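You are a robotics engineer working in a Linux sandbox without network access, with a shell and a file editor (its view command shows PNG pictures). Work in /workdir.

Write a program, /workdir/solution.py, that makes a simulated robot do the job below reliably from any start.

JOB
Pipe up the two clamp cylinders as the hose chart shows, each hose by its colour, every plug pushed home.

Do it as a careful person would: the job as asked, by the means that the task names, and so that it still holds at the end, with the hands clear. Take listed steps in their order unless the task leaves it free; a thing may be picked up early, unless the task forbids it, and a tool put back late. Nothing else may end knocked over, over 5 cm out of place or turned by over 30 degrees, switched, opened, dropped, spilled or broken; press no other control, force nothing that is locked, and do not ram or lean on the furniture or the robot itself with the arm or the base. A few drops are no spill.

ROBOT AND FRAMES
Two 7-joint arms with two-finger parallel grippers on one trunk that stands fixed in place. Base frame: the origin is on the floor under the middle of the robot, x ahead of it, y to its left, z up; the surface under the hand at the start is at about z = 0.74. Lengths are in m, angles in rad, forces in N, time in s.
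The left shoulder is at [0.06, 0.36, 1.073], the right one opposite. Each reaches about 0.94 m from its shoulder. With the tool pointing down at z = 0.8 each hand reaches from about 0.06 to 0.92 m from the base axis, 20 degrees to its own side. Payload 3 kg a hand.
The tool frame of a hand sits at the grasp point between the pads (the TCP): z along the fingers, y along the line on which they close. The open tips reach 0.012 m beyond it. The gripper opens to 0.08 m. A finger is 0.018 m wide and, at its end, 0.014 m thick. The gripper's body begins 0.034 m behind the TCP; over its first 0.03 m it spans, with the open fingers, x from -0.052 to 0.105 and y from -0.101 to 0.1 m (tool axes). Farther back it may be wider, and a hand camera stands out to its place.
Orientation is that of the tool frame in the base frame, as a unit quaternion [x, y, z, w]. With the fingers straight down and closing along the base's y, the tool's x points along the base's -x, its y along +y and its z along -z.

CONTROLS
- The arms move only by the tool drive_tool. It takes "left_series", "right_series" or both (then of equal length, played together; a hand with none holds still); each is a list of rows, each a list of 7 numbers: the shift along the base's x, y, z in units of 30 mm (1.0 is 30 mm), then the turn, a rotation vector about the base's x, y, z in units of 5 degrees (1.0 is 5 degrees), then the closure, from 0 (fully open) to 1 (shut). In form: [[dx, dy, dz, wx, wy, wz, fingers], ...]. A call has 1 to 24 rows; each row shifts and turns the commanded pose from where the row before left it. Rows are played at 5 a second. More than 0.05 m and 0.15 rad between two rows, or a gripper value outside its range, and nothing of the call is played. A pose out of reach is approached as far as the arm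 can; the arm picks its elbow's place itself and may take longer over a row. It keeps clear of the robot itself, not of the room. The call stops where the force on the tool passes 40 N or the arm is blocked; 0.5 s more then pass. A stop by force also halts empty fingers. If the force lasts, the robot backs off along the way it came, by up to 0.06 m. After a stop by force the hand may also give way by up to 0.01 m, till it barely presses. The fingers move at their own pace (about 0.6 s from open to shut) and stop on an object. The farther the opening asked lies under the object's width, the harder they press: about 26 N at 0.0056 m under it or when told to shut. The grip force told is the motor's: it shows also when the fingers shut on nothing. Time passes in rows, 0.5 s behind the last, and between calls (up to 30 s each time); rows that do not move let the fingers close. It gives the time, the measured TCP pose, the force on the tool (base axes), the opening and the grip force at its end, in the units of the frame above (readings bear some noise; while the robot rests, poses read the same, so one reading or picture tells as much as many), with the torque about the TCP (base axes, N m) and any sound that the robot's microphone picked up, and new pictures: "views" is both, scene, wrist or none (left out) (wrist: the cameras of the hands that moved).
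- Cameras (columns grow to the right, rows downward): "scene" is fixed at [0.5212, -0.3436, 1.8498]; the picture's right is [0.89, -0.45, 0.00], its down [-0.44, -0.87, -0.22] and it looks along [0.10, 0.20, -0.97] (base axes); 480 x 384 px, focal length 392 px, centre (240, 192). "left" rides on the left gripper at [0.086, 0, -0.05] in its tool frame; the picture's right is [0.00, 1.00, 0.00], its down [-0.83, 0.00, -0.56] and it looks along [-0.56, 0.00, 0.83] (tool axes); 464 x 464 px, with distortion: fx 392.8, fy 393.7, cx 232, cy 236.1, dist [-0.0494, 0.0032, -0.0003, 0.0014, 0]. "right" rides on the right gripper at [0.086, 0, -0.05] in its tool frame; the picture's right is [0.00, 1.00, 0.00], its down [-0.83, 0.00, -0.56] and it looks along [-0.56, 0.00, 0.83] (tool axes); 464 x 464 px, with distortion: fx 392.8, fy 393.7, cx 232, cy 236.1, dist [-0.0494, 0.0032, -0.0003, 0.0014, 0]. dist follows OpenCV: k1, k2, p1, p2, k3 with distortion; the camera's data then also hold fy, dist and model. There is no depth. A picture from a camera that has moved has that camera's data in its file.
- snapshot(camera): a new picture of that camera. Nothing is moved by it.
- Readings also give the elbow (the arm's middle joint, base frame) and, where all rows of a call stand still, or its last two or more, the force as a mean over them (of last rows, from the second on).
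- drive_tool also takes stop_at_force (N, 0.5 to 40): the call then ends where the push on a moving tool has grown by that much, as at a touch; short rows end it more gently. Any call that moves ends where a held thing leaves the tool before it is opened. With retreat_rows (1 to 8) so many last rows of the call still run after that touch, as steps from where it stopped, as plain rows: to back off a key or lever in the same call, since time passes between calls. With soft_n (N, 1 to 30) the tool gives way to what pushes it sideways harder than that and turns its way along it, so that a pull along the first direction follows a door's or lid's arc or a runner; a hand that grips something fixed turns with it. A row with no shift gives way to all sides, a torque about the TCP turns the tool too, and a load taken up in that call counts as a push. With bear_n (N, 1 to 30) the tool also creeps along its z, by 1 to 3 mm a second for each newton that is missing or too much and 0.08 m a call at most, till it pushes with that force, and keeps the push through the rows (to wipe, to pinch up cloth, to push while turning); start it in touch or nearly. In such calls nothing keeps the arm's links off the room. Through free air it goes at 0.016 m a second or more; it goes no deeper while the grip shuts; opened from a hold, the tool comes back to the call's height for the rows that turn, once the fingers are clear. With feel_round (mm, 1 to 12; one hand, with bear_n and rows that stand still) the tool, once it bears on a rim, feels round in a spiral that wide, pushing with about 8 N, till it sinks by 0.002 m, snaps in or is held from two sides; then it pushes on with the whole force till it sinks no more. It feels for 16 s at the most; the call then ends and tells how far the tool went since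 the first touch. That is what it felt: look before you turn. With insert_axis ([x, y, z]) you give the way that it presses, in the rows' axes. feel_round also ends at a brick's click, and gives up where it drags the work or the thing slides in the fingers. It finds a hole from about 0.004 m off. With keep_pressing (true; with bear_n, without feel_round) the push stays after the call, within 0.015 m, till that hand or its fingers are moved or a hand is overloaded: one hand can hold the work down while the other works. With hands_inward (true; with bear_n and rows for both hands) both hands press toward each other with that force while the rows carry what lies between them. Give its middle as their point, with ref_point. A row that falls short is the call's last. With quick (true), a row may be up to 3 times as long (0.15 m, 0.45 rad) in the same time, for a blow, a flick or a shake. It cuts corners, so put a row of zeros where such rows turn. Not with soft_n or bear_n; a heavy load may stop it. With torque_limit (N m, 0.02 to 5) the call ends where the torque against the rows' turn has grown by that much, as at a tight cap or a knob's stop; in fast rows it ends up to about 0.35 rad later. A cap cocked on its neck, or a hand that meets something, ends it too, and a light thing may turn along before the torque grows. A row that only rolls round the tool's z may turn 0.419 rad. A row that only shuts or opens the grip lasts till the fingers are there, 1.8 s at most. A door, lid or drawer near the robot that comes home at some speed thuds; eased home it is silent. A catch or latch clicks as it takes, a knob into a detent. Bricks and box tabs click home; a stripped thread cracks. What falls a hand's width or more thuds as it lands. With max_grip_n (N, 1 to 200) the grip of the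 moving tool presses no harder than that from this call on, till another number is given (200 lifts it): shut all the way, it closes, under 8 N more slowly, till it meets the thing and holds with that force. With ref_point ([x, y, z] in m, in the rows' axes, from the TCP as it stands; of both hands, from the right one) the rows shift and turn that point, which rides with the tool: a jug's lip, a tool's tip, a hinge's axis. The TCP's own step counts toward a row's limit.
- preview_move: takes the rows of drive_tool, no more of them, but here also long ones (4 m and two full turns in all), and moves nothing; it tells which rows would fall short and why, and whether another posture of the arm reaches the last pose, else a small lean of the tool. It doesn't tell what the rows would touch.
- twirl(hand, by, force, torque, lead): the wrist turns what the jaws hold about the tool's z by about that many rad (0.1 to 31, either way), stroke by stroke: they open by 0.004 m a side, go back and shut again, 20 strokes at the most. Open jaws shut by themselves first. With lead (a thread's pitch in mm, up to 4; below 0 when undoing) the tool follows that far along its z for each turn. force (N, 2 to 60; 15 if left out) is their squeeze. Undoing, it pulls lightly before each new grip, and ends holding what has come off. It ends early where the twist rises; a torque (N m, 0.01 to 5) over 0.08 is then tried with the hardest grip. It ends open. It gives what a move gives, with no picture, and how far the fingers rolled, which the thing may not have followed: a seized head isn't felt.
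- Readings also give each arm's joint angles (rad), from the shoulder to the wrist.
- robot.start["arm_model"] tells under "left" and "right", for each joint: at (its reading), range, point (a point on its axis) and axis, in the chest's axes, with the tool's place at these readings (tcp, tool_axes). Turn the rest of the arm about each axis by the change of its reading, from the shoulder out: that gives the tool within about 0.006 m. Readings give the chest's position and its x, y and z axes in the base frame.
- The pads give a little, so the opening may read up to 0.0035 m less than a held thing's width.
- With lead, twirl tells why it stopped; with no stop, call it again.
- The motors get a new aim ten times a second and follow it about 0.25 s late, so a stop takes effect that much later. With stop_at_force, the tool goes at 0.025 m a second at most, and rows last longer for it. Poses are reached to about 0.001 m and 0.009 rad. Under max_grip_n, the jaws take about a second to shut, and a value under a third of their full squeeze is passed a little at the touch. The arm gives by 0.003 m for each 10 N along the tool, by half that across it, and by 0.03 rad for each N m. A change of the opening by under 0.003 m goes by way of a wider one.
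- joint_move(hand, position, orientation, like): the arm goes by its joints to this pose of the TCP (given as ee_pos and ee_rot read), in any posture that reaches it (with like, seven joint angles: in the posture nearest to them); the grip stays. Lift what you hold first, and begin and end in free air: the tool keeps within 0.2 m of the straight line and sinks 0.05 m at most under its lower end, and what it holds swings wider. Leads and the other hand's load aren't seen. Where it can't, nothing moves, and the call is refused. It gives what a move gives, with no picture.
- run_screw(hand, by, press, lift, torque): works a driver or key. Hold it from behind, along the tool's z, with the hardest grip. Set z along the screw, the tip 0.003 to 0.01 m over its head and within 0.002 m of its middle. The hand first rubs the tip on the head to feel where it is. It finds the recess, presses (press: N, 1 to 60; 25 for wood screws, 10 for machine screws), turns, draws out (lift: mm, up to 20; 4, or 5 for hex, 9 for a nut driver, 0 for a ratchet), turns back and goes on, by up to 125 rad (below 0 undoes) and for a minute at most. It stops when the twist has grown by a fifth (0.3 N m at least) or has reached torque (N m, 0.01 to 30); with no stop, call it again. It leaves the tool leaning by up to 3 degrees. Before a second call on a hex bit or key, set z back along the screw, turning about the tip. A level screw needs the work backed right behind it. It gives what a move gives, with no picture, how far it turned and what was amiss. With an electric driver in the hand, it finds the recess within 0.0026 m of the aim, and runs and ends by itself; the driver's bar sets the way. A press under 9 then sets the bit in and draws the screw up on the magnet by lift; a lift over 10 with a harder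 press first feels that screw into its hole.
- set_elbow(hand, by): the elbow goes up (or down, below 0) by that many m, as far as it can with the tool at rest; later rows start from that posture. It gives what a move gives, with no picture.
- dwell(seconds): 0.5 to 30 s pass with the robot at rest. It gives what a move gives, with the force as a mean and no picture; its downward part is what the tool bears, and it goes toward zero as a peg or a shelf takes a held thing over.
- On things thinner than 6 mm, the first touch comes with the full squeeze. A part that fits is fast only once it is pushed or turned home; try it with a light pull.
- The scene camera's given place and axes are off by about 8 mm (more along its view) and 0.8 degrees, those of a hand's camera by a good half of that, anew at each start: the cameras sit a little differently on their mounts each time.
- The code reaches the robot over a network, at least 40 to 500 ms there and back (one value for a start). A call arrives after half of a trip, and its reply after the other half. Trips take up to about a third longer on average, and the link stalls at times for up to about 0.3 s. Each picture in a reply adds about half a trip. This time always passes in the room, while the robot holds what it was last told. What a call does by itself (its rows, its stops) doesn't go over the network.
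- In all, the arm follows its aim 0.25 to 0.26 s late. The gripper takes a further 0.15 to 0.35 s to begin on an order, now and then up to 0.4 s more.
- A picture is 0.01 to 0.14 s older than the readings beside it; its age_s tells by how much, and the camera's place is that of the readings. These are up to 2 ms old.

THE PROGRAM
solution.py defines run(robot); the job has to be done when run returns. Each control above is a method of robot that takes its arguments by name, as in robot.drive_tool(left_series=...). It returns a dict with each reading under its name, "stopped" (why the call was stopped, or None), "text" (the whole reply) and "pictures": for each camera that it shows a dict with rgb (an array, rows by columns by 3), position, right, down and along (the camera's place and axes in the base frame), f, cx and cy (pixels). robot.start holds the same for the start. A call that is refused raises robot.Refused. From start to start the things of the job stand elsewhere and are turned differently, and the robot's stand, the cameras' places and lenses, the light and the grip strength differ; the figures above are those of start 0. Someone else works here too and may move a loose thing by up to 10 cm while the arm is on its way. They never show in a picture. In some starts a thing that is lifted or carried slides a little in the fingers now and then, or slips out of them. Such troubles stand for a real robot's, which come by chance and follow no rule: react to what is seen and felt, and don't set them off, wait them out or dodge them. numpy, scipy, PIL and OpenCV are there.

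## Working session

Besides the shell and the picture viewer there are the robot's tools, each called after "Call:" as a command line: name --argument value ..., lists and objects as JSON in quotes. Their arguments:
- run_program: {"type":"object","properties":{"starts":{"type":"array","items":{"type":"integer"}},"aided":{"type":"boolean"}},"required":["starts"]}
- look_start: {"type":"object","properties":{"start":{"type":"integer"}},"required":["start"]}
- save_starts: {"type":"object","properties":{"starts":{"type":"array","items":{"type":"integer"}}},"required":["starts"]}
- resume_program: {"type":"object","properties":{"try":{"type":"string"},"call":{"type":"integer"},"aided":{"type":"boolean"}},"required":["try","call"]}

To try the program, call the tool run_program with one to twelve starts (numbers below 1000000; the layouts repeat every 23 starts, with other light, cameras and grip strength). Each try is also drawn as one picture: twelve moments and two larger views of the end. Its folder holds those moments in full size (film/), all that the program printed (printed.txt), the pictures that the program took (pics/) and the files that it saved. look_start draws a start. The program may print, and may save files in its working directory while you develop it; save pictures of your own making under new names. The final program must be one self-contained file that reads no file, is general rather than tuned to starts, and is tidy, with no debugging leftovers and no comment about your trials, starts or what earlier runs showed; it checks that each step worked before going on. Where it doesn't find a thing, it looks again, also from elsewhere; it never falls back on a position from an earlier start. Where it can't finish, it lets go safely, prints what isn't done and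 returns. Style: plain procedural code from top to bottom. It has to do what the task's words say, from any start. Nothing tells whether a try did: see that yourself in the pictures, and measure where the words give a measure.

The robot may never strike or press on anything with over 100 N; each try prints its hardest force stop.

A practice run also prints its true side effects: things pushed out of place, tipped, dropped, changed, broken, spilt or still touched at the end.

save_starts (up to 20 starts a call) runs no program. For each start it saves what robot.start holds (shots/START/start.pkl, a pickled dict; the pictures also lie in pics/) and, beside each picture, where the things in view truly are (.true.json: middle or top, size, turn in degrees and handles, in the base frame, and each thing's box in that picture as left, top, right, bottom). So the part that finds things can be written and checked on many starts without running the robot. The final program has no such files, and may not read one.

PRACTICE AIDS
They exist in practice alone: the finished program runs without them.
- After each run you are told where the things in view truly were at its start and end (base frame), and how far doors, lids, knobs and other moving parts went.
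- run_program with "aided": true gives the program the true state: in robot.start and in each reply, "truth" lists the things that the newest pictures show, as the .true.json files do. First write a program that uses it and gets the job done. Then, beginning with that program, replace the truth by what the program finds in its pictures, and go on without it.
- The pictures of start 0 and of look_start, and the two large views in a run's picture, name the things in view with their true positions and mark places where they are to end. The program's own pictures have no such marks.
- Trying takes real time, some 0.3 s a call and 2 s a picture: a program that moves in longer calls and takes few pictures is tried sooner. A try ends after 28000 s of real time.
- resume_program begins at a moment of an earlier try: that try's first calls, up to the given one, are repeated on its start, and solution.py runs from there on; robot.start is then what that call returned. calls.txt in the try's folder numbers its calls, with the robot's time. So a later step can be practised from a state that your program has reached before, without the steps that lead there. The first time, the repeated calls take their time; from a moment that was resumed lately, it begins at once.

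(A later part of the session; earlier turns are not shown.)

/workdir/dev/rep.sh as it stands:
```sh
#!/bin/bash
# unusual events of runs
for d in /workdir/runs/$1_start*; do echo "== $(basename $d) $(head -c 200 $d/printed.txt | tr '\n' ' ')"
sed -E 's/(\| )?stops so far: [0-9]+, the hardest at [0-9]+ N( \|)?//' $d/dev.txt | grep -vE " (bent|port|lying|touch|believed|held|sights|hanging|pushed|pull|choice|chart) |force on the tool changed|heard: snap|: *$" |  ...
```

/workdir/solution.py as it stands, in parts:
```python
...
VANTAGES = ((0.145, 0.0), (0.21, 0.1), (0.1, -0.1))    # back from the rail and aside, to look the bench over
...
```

Call:
run_program --starts '[2301,2302,2303,2304,2305,2306,2307,2310,2311,2312,2313,2315]'

```text
start 2301: the program ran to its end; ended at 672 s after 402 calls; force stops 0; side effects: none; picture: runs/017_start2301/film.png
truly, at the start (base frame, m): blue hose middle [0.65, 0.346, 0.744]; blue plug middle [0.656, 0.532, 0.747], turned -2.0 degrees; blue plug middle [0.633, 0.162, 0.747], turned 177.0 degrees; yellow hose middle [0.604, -0.138, 0.743]; yellow plug middle [0.578, 0.045, 0.747], turned 7.0 degrees; yellow plug middle [0.623, -0.322, 0.747], turned -173.0 degrees; green hose middle [0.638, 0.198, 0.743]; green plug middle [0.628, 0.382, 0.747], turned -5.0 degrees; green plug middle [0.644, 0.013, 0.747], turned -178.0 degrees; white hose middle [0.705, -0.204, 0.743]; white plug middle [0.68, -0.021, 0.747], turned 7.0 degrees; white plug middle [0.727, -0.388, 0.747], turned -173.0 degrees; red hose middle [0.697, 0.277, 0.743]; red plug middle [0.712, 0.461, 0.747], turned -6.0 degrees; red plug middle [0.674, 0.093, 0.747], turned 174.0 degrees
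truly, at the end (base frame, m): blue hose middle [0.656, 0.18, 0.763]; blue plug middle [0.752, 0.218, 0.785], turned -90.0 degrees; blue plug middle [0.752, 0.14, 0.786], turned -91.0 degrees; yellow hose middle [0.66, 0.182, 0.769]; yellow plug middle [0.752, 0.262, 0.786], turned -89.0 degrees; yellow plug middle [0.752, 0.105, 0.785], turned -91.0 degrees; green hose middle [0.66, 0.006, 0.763]; green plug middle [0.752, 0.07, 0.785], turned 90.0 degrees; green plug middle [0.752, -0.058, 0.785], turned 89.0 degrees; white hose middle [0.66, -0.035, 0.762]; white plug middle [0.751, 0.035, 0.785], turned -90.0 degrees; white plug middle [0.752, -0.102, 0.785], turned -90.0 degrees; red hose middle [0.667, -0.101, 0.769]; red plug middle [0.752, 0.0, 0.784], turned -90.0 degrees; red plug middle [0.752, -0.205, 0.785], turned -90.0 degrees
All five hoses are fitted as the chart shows.
real s 1321 pics 115

start 2302: the program ran to its end; ended at 811 s after 396 calls; force stops 0; side effects: none; picture: runs/017_start2302/film.png
truly, at the start (base frame, m): blue hose middle [0.709, 0.173, 0.744]; blue plug middle [0.753, 0.351, 0.747], turned -8.0 degrees; blue plug middle [0.642, 0.002, 0.747], turned 166.0 degrees; yellow hose middle [0.643, -0.271, 0.744]; yellow plug middle [0.647, -0.085, 0.747], turned -2.0 degrees; yellow plug middle [0.633, -0.455, 0.747], turned 178.0 degrees; green hose middle [0.634, 0.225, 0.743]; green plug middle [0.658, 0.408, 0.747], turned -9.0 degrees; green plug middle [0.599, 0.043, 0.747], turned 171.0 degrees; white hose middle [0.658, -0.194, 0.743]; white plug middle [0.594, -0.02, 0.747], turned 20.0 degrees; white plug middle [0.719, -0.369, 0.747], turned -160.0 degrees; red hose middle [0.698,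 0.125, 0.743]; red plug middle [0.685, 0.309, 0.747], turned -1.0 degrees; red plug middle [0.699, -0.06, 0.747], turned 178.0 degrees
truly, at the end (base frame, m): blue hose middle [0.656, 0.082, 0.764]; blue plug middle [0.752, 0.118, 0.785], turned -91.0 degrees; blue plug middle [0.752, 0.04, 0.785], turned -90.0 degrees; yellow hose middle [0.663, 0.085, 0.761]; yellow plug middle [0.752, 0.162, 0.785], turned -90.0 degrees; yellow plug middle [0.752, 0.005, 0.785], turned -91.0 degrees; green hose middle [0.66, -0.095, 0.761]; green plug middle [0.751, -0.03, 0.785], turned -90.0 degrees; green plug middle [0.752, -0.158, 0.785], turned -90.0 degrees; white hose middle [0.661, -0.137, 0.761]; white plug middle [0.752, -0.065, 0.785], turned -90.0 degrees; white plug middle [0.752, -0.202, 0.785], turned -90.0 degrees; red hose middle [0.668, -0.201, 0.768]; red plug middle [0.752, -0.1, 0.784], turned -90.0 degrees; red plug middle [0.752, -0.305, 0.785], turned -90.0 degrees
All five hoses are fitted as the chart shows.
real s 1522 pics 115

start 2303: the program ran to its end; ended at 709 s after 399 calls; force stops 0; side effects: none; picture: runs/017_start2303/film.png
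truly, at the start (base frame, m): blue hose middle [0.648, 0.202, 0.743]; blue plug middle [0.641, 0.388, 0.747], turned 1.0 degrees; blue plug middle [0.645, 0.017, 0.747], turned -179.0 degrees; yellow hose middle [0.689, -0.285, 0.743]; yellow plug middle [0.728, -0.105, 0.747], turned -8.0 degrees; yellow plug middle [0.631, -0.46, 0.747], turned 166.0 degrees; green hose middle [0.597, 0.197, 0.743]; green plug middle [0.595, 0.382, 0.747], turned -1.0 degrees; green plug middle [0.588, 0.012, 0.747], turned 179.0 degrees; white hose middle [0.692, -0.292, 0.744]; white plug middle [0.662, -0.111, 0.747], turned 7.0 degrees; white plug middle [0.691, -0.475, 0.747], turned 171.0 degrees; red hose middle [0.619, 0.091, 0.743]; red plug middle [0.634, 0.276, 0.747], turned -6.0 degrees; red plug middle [0.597, -0.092, 0.747], turned 174.0 degrees
truly, at the end (base frame, m): blue hose middle [0.658, 0.094, 0.762]; blue plug middle [0.752, 0.118, 0.785], turned -90.0 degrees; blue plug middle [0.752, 0.04, 0.785], turned -90.0 degrees; yellow hose middle [0.661, 0.081, 0.765]; yellow plug middle [0.752, 0.162, 0.785], turned -90.0 degrees; yellow plug middle [0.752, 0.005, 0.785], turned -90.0 degrees; green hose middle [0.66, -0.092, 0.76]; green plug middle [0.752, -0.03, 0.785], turned -90.0 degrees; green plug middle [0.752, -0.158, 0.785], turned -90.0 degrees; white hose middle [0.661, -0.135, 0.762]; white plug middle [0.752, -0.065, 0.785], turned -90.0 degrees; white plug middle [0.752, -0.202, 0.785], turned -90.0 degrees; red hose middle [0.669, -0.202, 0.767]; red plug middle [0.752, -0.1, 0.785], turned -90.0 degrees; red plug middle [0.752, -0.305, 0.785], turned -89.0 degrees
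All five hoses are fitted as the chart shows.
real s 1319 pics 115

start 2304: the program ran to its end; ended at 692 s after 402 calls; force stops 0; side effects: none; picture: runs/017_start2304/film.png
truly, at the start (base frame, m): blue hose middle [0.72, 0.375, 0.743]; blue plug middle [0.695, 0.559, 0.747], turned 6.0 degrees; blue plug middle [0.733, 0.19, 0.747], turned -174.0 degrees; yellow hose middle [0.683, -0.228, 0.743]; yellow plug middle [0.66, -0.045, 0.747], turned 6.0 degrees; yellow plug middle [0.698, -0.413, 0.747], turned -174.0 degrees; green hose middle [0.624, 0.357, 0.743]; green plug middle [0.621, 0.542, 0.747], turned -2.0 degrees; green plug middle [0.618, 0.172, 0.747], turned 180.0 degrees; white hose middle [0.627, -0.136, 0.743]; white plug middle [0.658, 0.047, 0.747], turned -10.0 degrees; white plug middle [0.592, -0.317, 0.747], turned 170.0 degrees; red hose middle [0.68, 0.242, 0.743]; red plug middle [0.697, 0.424, 0.747], turned -19.0 degrees; red plug middle [0.699, 0.059, 0.747], turned -169.0 degrees
truly, at the end (base frame, m): blue hose middle [0.656, 0.182, 0.762]; blue plug middle [0.752, 0.218, 0.785], turned -90.0 degrees; blue plug middle [0.751, 0.14, 0.785], turned -90.0 degrees; yellow hose middle [0.66, 0.181, 0.768]; yellow plug middle [0.752, 0.262, 0.785], turned -90.0 degrees; yellow plug middle [0.752, 0.105, 0.785], turned -90.0 degrees; green hose middle [0.66, 0.006, 0.761]; green plug middle [0.752, 0.07, 0.785], turned -90.0 degrees; green plug middle [0.752, -0.058, 0.786], turned -91.0 degrees; white hose middle [0.661, -0.036, 0.763]; white plug middle [0.752, 0.035, 0.785], turned -90.0 degrees; white plug middle [0.752, -0.102, 0.785], turned -90.0 degrees; red hose middle [0.668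, -0.101, 0.769]; red plug middle [0.752, 0.0, 0.785], turned -89.0 degrees; red plug middle [0.752, -0.205, 0.785], turned -90.0 degrees
All five hoses are fitted as the chart shows.
real s 1274 pics 115

start 2305: the program ran to its end; ended at 751 s after 399 calls; force stops 0; side effects: none; picture: runs/017_start2305/film.png
truly, at the start (base frame, m): blue hose middle [0.67, 0.261, 0.743]; blue plug middle [0.657, 0.446, 0.747], turned 2.0 degrees; blue plug middle [0.671, 0.075, 0.747], turned -178.0 degrees; yellow hose middle [0.633, -0.25, 0.743]; yellow plug middle [0.64, -0.065, 0.747], turned -3.0 degrees; yellow plug middle [0.618, -0.435, 0.747], turned 177.0 degrees; green hose middle [0.598, 0.184, 0.743]; green plug middle [0.583, 0.369, 0.747], turned 3.0 degrees; green plug middle [0.603, -0.001, 0.747], turned -177.0 degrees; white hose middle [0.733, -0.254, 0.743]; white plug middle [0.683, -0.075, 0.747], turned 17.0 degrees; white plug middle [0.793, -0.428, 0.747], turned -153.0 degrees; red hose middle [0.632, 0.245, 0.743]; red plug middle [0.625, 0.43, 0.747], turned 1.0 degrees; red plug middle [0.632, 0.06, 0.747], turned -179.0 degrees
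truly, at the end (base frame, m): blue hose middle [0.655, 0.133, 0.763]; blue plug middle [0.752, 0.168, 0.784], turned -90.0 degrees; blue plug middle [0.752, 0.09, 0.785], turned -90.0 degrees; yellow hose middle [0.662, 0.138, 0.762]; yellow plug middle [0.752, 0.212, 0.785], turned -90.0 degrees; yellow plug middle [0.752, 0.055, 0.785], turned -91.0 degrees; green hose middle [0.66, -0.044, 0.761]; green plug middle [0.752, 0.02, 0.785], turned -90.0 degrees; green plug middle [0.752, -0.108, 0.785], turned -91.0 degrees; white hose middle [0.661, -0.086, 0.762]; white plug middle [0.752, -0.015, 0.785], turned -90.0 degrees; white plug middle [0.752, -0.152, 0.785], turned -90.0 degrees; red hose middle [0.668, -0.152, 0.767]; red plug middle [0.752, -0.05, 0.785], turned -89.0 degrees; red plug middle [0.752, -0.255, 0.785], turned -90.0 degrees
All five hoses are fitted as the chart shows.
real s 1434 pics 115

start 2306: the program ran to its end; ended at 748 s after 404 calls; force stops 0; side effects: none; picture: runs/017_start2306/film.png
truly, at the start (base frame, m): blue hose middle [0.71, 0.208, 0.743]; blue plug middle [0.74, 0.39, 0.747], turned -5.0 degrees; blue plug middle [0.663, 0.031, 0.747], turned 174.0 degrees; yellow hose middle [0.613, -0.297, 0.743]; yellow plug middle [0.589, -0.113, 0.747], turned 6.0 degrees; yellow plug middle [0.63, -0.481, 0.747], turned -174.0 degrees; green hose middle [0.636, 0.235, 0.743]; green plug middle [0.644, 0.42, 0.747], turned -4.0 degrees; green plug middle [0.618, 0.05, 0.747], turned 176.0 degrees; white hose middle [0.715, -0.316, 0.743]; white plug middle [0.677, -0.134, 0.747], turned 11.0 degrees; white plug middle [0.748, -0.498, 0.747], turned -169.0 degrees; red hose middle [0.726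, 0.157, 0.744]; red plug middle [0.695, 0.338, 0.747], turned 5.0 degrees; red plug middle [0.725, -0.026, 0.747], turned 172.0 degrees
truly, at the end (base frame, m): blue hose middle [0.656, 0.081, 0.764]; blue plug middle [0.752, 0.118, 0.785], turned -90.0 degrees; blue plug middle [0.752, 0.04, 0.785], turned -91.0 degrees; yellow hose middle [0.662, 0.086, 0.761]; yellow plug middle [0.752, 0.162, 0.785], turned -90.0 degrees; yellow plug middle [0.752, 0.005, 0.785], turned -90.0 degrees; green hose middle [0.66, -0.093, 0.76]; green plug middle [0.752, -0.03, 0.785], turned -90.0 degrees; green plug middle [0.752, -0.158, 0.785], turned -90.0 degrees; white hose middle [0.661, -0.135, 0.762]; white plug middle [0.752, -0.065, 0.785], turned -90.0 degrees; white plug middle [0.752, -0.202, 0.785], turned -91.0 degrees; red hose middle [0.668, -0.202, 0.768]; red plug middle [0.752, -0.1, 0.785], turned -90.0 degrees; red plug middle [0.752, -0.305, 0.785], turned -90.0 degrees
All five hoses are fitted as the chart shows.
real s 1352 pics 115

start 2307: the program ran to its end; ended at 762 s after 406 calls; force stops 0; side effects: none; picture: runs/017_start2307/film.png
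truly, at the start (base frame, m): blue hose middle [0.664, 0.211, 0.743]; blue plug middle [0.669, 0.396, 0.747], turned -3.0 degrees; blue plug middle [0.649, 0.026, 0.747], turned 177.0 degrees; yellow hose middle [0.606, -0.28, 0.743]; yellow plug middle [0.619, -0.095, 0.747], turned -5.0 degrees; yellow plug middle [0.584, -0.464, 0.747], turned 175.0 degrees; green hose middle [0.603, 0.175, 0.743]; green plug middle [0.591, 0.36, 0.747], turned 2.0 degrees; green plug middle [0.605, -0.01, 0.747], turned -178.0 degrees; white hose middle [0.71, -0.271, 0.743]; white plug middle [0.691, -0.087, 0.747], turned 5.0 degrees; white plug middle [0.725, -0.456, 0.747], turned -175.0 degrees; red hose middle [0.713, 0.195, 0.743]; red plug middle [0.702, 0.38, 0.747], turned 2.0 degrees; red plug middle [0.716, 0.01, 0.747], turned -178.0 degrees
truly, at the end (base frame, m): blue hose middle [0.657, 0.083, 0.762]; blue plug middle [0.752, 0.118, 0.785], turned -90.0 degrees; blue plug middle [0.752, 0.04, 0.785], turned -91.0 degrees; yellow hose middle [0.66, 0.083, 0.767]; yellow plug middle [0.752, 0.162, 0.785], turned -90.0 degrees; yellow plug middle [0.752, 0.005, 0.785], turned -90.0 degrees; green hose middle [0.662, -0.102, 0.759]; green plug middle [0.752, -0.03, 0.784], turned -90.0 degrees; green plug middle [0.752, -0.158, 0.785], turned -90.0 degrees; white hose middle [0.661, -0.136, 0.762]; white plug middle [0.752, -0.065, 0.785], turned -92.0 degrees; white plug middle [0.752, -0.202, 0.785], turned -90.0 degrees; red hose middle [0.668, -0.2, 0.768]; red plug middle [0.752, -0.1, 0.785], turned -90.0 degrees; red plug middle [0.752, -0.305, 0.786], turned -90.0 degrees
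All five hoses are fitted as the chart shows.
real s 1349 pics 117

start 2310: the program ran to its end; ended at 701 s after 408 calls; force stops 0; side effects: none; picture: runs/017_start2310/film.png
truly, at the start (base frame, m): blue hose middle [0.657, 0.32, 0.744]; blue plug middle [0.649, 0.505, 0.747], turned -4.0 degrees; blue plug middle [0.653, 0.135, 0.747], turned -180.0 degrees; yellow hose middle [0.709, -0.246, 0.743]; yellow plug middle [0.723, -0.061, 0.747], turned -6.0 degrees; green hose middle [0.652, 0.383, 0.743]; green plug middle [0.692, 0.564, 0.747], turned -12.0 degrees; green plug middle [0.608, 0.203, 0.747], turned 169.0 degrees; white hose middle [0.673, -0.096, 0.744]; white plug middle [0.608, 0.077, 0.747], turned 20.0 degrees; white plug middle [0.736, -0.27, 0.747], turned -157.0 degrees; red hose middle [0.75, 0.297, 0.743]; red plug middle [0.765, 0.482, 0.747], turned -6.0 degrees; red plug middle [0.727, 0.113, 0.747], turned 174.0 degrees
truly, at the end (base frame, m): blue hose middle [0.656, 0.182, 0.765]; blue plug middle [0.752, 0.218, 0.785], turned -89.0 degrees; blue plug middle [0.752, 0.14, 0.786], turned -92.0 degrees; yellow hose middle [0.662, 0.184, 0.762]; yellow plug middle [0.752, 0.105, 0.785], turned -89.0 degrees; green hose middle [0.66, 0.007, 0.761]; green plug middle [0.752, 0.07, 0.785], turned -89.0 degrees; green plug middle [0.752, -0.058, 0.785], turned -90.0 degrees; white hose middle [0.661, -0.034, 0.762]; white plug middle [0.752, 0.035, 0.785], turned -90.0 degrees; white plug middle [0.752, -0.102, 0.785], turned -91.0 degrees; red hose middle [0.668, -0.101, 0.769]; red plug middle [0.752, 0.0, 0.785], turned -90.0 degrees; red plug middle [0.752, -0.205, 0.785], turned -90.0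 degrees
All five hoses are fitted as the chart shows.
real s 1299 pics 117

start 2311: the program ran to its end; ended at 656 s after 399 calls; force stops 0; side effects: none; picture: runs/017_start2311/film.png
truly, at the start (base frame, m): blue hose middle [0.743, 0.266, 0.743]; blue plug middle [0.781, 0.443, 0.747], turned -7.0 degrees; blue plug middle [0.645, 0.115, 0.747], turned 137.0 degrees; yellow hose middle [0.586, -0.27, 0.743]; yellow plug middle [0.575, -0.085, 0.747], turned 2.0 degrees; yellow plug middle [0.589, -0.455, 0.747], turned -178.0 degrees; green hose middle [0.614, 0.257, 0.743]; green plug middle [0.62, 0.442, 0.747], turned -9.0 degrees; green plug middle [0.609, 0.071, 0.747], turned 178.0 degrees; white hose middle [0.632, -0.215, 0.743]; white plug middle [0.616, -0.03, 0.747], turned 4.0 degrees; white plug middle [0.643, -0.4, 0.747], turned -176.0 degrees; red hose middle [0.665, 0.186, 0.743]; red plug middle [0.637, 0.369, 0.747], turned 7.0 degrees; red plug middle [0.694, 0.003, 0.747], turned -168.0 degrees
truly, at the end (base frame, m): blue hose middle [0.657, 0.083, 0.762]; blue plug middle [0.752, 0.118, 0.785], turned -90.0 degrees; blue plug middle [0.752, 0.04, 0.785], turned -90.0 degrees; yellow hose middle [0.66, 0.082, 0.767]; yellow plug middle [0.752, 0.162, 0.786], turned -90.0 degrees; yellow plug middle [0.752, 0.005, 0.784], turned -90.0 degrees; green hose middle [0.661, -0.097, 0.759]; green plug middle [0.752, -0.03, 0.784], turned -91.0 degrees; green plug middle [0.752, -0.158, 0.785], turned -90.0 degrees; white hose middle [0.661, -0.135, 0.762]; white plug middle [0.752, -0.065, 0.785], turned -90.0 degrees; white plug middle [0.752, -0.202, 0.784], turned -90.0 degrees; red hose middle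 [0.668, -0.201, 0.767]; red plug middle [0.752, -0.1, 0.785], turned -89.0 degrees; red plug middle [0.752, -0.305, 0.785], turned -90.0 degrees
All five hoses are fitted as the chart shows.
real s 1352 pics 115

start 2312: the program ran to its end; ended at 735 s after 397 calls; force stops 0; side effects: none; picture: runs/017_start2312/film.png
truly, at the start (base frame, m): blue hose middle [0.585, 0.064, 0.743]; blue plug middle [0.574, 0.249, 0.747], turned 2.0 degrees; blue plug middle [0.584, -0.122, 0.747], turned -178.0 degrees; yellow hose middle [0.612, -0.262, 0.743]; yellow plug middle [0.645, -0.08, 0.747], turned -13.0 degrees; yellow plug middle [0.598, -0.446, 0.747], turned -179.0 degrees; green hose middle [0.64, 0.251, 0.743]; green plug middle [0.664, 0.435, 0.747], turned -9.0 degrees; green plug middle [0.605, 0.069, 0.747], turned 171.0 degrees; white hose middle [0.641, -0.204, 0.744]; white plug middle [0.597, -0.026, 0.747], turned 6.0 degrees; white plug middle [0.661, -0.386, 0.747], turned 176.0 degrees; red hose middle [0.701, 0.189, 0.743]; red plug middle [0.709, 0.374, 0.747], turned -4.0 degrees; red plug middle [0.686, 0.004, 0.747], turned 176.0 degrees
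truly, at the end (base frame, m): blue hose middle [0.657, 0.082, 0.763]; blue plug middle [0.752, 0.118, 0.785], turned -90.0 degrees; blue plug middle [0.752, 0.04, 0.785], turned -90.0 degrees; yellow hose middle [0.661, 0.083, 0.765]; yellow plug middle [0.752, 0.162, 0.785], turned -90.0 degrees; yellow plug middle [0.752, 0.005, 0.784], turned -91.0 degrees; green hose middle [0.662, -0.104, 0.76]; green plug middle [0.752, -0.03, 0.784], turned -90.0 degrees; green plug middle [0.752, -0.158, 0.785], turned -90.0 degrees; white hose middle [0.661, -0.136, 0.762]; white plug middle [0.752, -0.065, 0.785], turned -90.0 degrees; white plug middle [0.752, -0.202, 0.785], turned -90.0 degrees; red hose middle [0.669, -0.2, 0.766]; red plug middle [0.752, -0.1, 0.785], turned -90.0 degrees; red plug middle [0.752, -0.305, 0.785], turned -90.0 degrees
All five hoses are fitted as the chart shows.
real s 1437 pics 115

start 2313: the program ran to its end; ended at 828 s after 415 calls; force stops 0; side effects: none; picture: runs/017_start2313/film.png
truly, at the start (base frame, m): blue hose middle [0.717, 0.166, 0.744]; blue plug middle [0.775, 0.342, 0.747], turned -19.0 degrees; blue plug middle [0.649, -0.006, 0.747], turned 166.0 degrees; yellow hose middle [0.685, -0.253, 0.743]; yellow plug middle [0.663, -0.069, 0.747], turned 5.0 degrees; yellow plug middle [0.698, -0.438, 0.747], turned -175.0 degrees; green hose middle [0.585, 0.138, 0.743]; green plug middle [0.579, 0.323, 0.747], turned 0.0 degrees; green plug middle [0.581, -0.047, 0.747], turned -180.0 degrees; white hose middle [0.634, -0.3, 0.743]; white plug middle [0.623, -0.115, 0.747], turned 3.0 degrees; white plug middle [0.641, -0.485, 0.747], turned -177.0 degrees; red hose middle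 [0.702, 0.189, 0.743]; red plug middle [0.684, 0.374, 0.747], turned 4.0 degrees; red plug middle [0.712, 0.004, 0.747], turned -175.0 degrees
truly, at the end (base frame, m): blue hose middle [0.657, 0.033, 0.762]; blue plug middle [0.752, 0.068, 0.785], turned -90.0 degrees; blue plug middle [0.752, -0.01, 0.785], turned -90.0 degrees; yellow hose middle [0.66, 0.033, 0.768]; yellow plug middle [0.752, 0.112, 0.785], turned -90.0 degrees; yellow plug middle [0.752, -0.045, 0.785], turned -90.0 degrees; green hose middle [0.66, -0.144, 0.761]; green plug middle [0.752, -0.08, 0.785], turned -90.0 degrees; green plug middle [0.752, -0.208, 0.785], turned -90.0 degrees; white hose middle [0.66, -0.186, 0.762]; white plug middle [0.751, -0.115, 0.785], turned -90.0 degrees; white plug middle [0.752, -0.252, 0.786], turned -90.0 degrees; red hose middle [0.668, -0.253, 0.768]; red plug middle [0.752, -0.15, 0.785], turned -90.0 degrees; red plug middle [0.752, -0.355, 0.785], turned -90.0 degrees
All five hoses are fitted as the chart shows.
real s 1493 pics 121

start 2315: the program ran to its end; ended at 674 s after 402 calls; force stops 0; side effects: none; picture: runs/017_start2315/film.png
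truly, at the start (base frame, m): blue hose middle [0.71, 0.261, 0.744]; blue plug middle [0.686, 0.443, 0.747], turned -2.0 degrees; blue plug middle [0.73, 0.077, 0.747], turned -175.0 degrees; yellow hose middle [0.627, -0.262, 0.743]; yellow plug middle [0.609, -0.078, 0.747], turned 4.0 degrees; yellow plug middle [0.636, -0.447, 0.747], turned -176.0 degrees; green hose middle [0.619, 0.172, 0.743]; green plug middle [0.6, 0.357, 0.747], turned 4.0 degrees; green plug middle [0.627, -0.013, 0.747], turned -176.0 degrees; white hose middle [0.7, -0.304, 0.743]; white plug middle [0.701, -0.119, 0.747], turned -1.0 degrees; white plug middle [0.694, -0.489, 0.747], turned 179.0 degrees; red hose middle [0.716, 0.197, 0.744]; red plug middle [0.718, 0.382, 0.747], turned 0.0 degrees; red plug middle [0.714, 0.012, 0.747], turned -176.0 degrees
truly, at the end (base frame, m): blue hose middle [0.655, 0.082, 0.764]; blue plug middle [0.752, 0.118, 0.785], turned -90.0 degrees; blue plug middle [0.752, 0.04, 0.786], turned -91.0 degrees; yellow hose middle [0.663, 0.085, 0.762]; yellow plug middle [0.752, 0.162, 0.785], turned -90.0 degrees; yellow plug middle [0.752, 0.005, 0.785], turned -91.0 degrees; green hose middle [0.66, -0.093, 0.76]; green plug middle [0.752, -0.03, 0.784], turned -92.0 degrees; green plug middle [0.751, -0.158, 0.785], turned -90.0 degrees; white hose middle [0.661, -0.137, 0.762]; white plug middle [0.752, -0.065, 0.785], turned -91.0 degrees; white plug middle [0.752, -0.202, 0.785], turned -91.0 degrees; red hose middle [0.668, -0.201, 0.769]; red plug middle [0.752, -0.1, 0.784], turned -89.0 degrees; red plug middle [0.752, -0.305, 0.786], turned -90.0 degrees
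All five hoses are fitted as the chart shows.
real s 1344 pics 115
```

```bash
cd /workdir/dev; mkdir -p /workdir/backup/017 && cp p*.py hook.py ../solution.py /workdir/backup/017/
./rep.sh 017 170 8 | sed 's/All five hoses are fitted as the chart shows.//'
```

```text
== 017_start2301  real s 1321 pics 115 
== 017_start2302  real s 1522 pics 115 
   #59 t=103.8 drive_tool: left hand out of reach, approached as far as the arm can: row 1 (row 1: joint 2, 7 at its end (1 is at the shoulder); short by 0.004 m and 0.01
#108 t=224.3 unwind left [1.042, -0.215, -1.253, 2.278, -0.248, 0.948, -0.061]
== 017_start2303  real s 1319 pics 115 
== 017_start2304  real s 1274 pics 115 
== 017_start2305  real s 1434 pics 115 
== 017_start2306  real s 1352 pics 115 
== 017_start2307  real s 1349 pics 117 
== 017_start2310  real s 1299 pics 117 
#115 t=192.9 unwind left [1.014, -0.223, -1.227, 2.292, -0.26, 0.941, -0.051]
== 017_start2311  real s 1352 pics 115 
== 017_start2312  real s 1437 pics 115 
== 017_start2313  real s 1493 pics 121 
   #5 t=9.4 drive_tool: left hand out of reach, approached as far as the arm can: row 6 (row 6: the arm is stretched; short by 0.008 m and 0.017 rad)
#259 t=504.3 NUDGE yellow [0.6962, -0.4331, 0.7474] [-0.0498, -0.0044, 0.0]
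== 017_start2315  real s 1344 pics 115 
```

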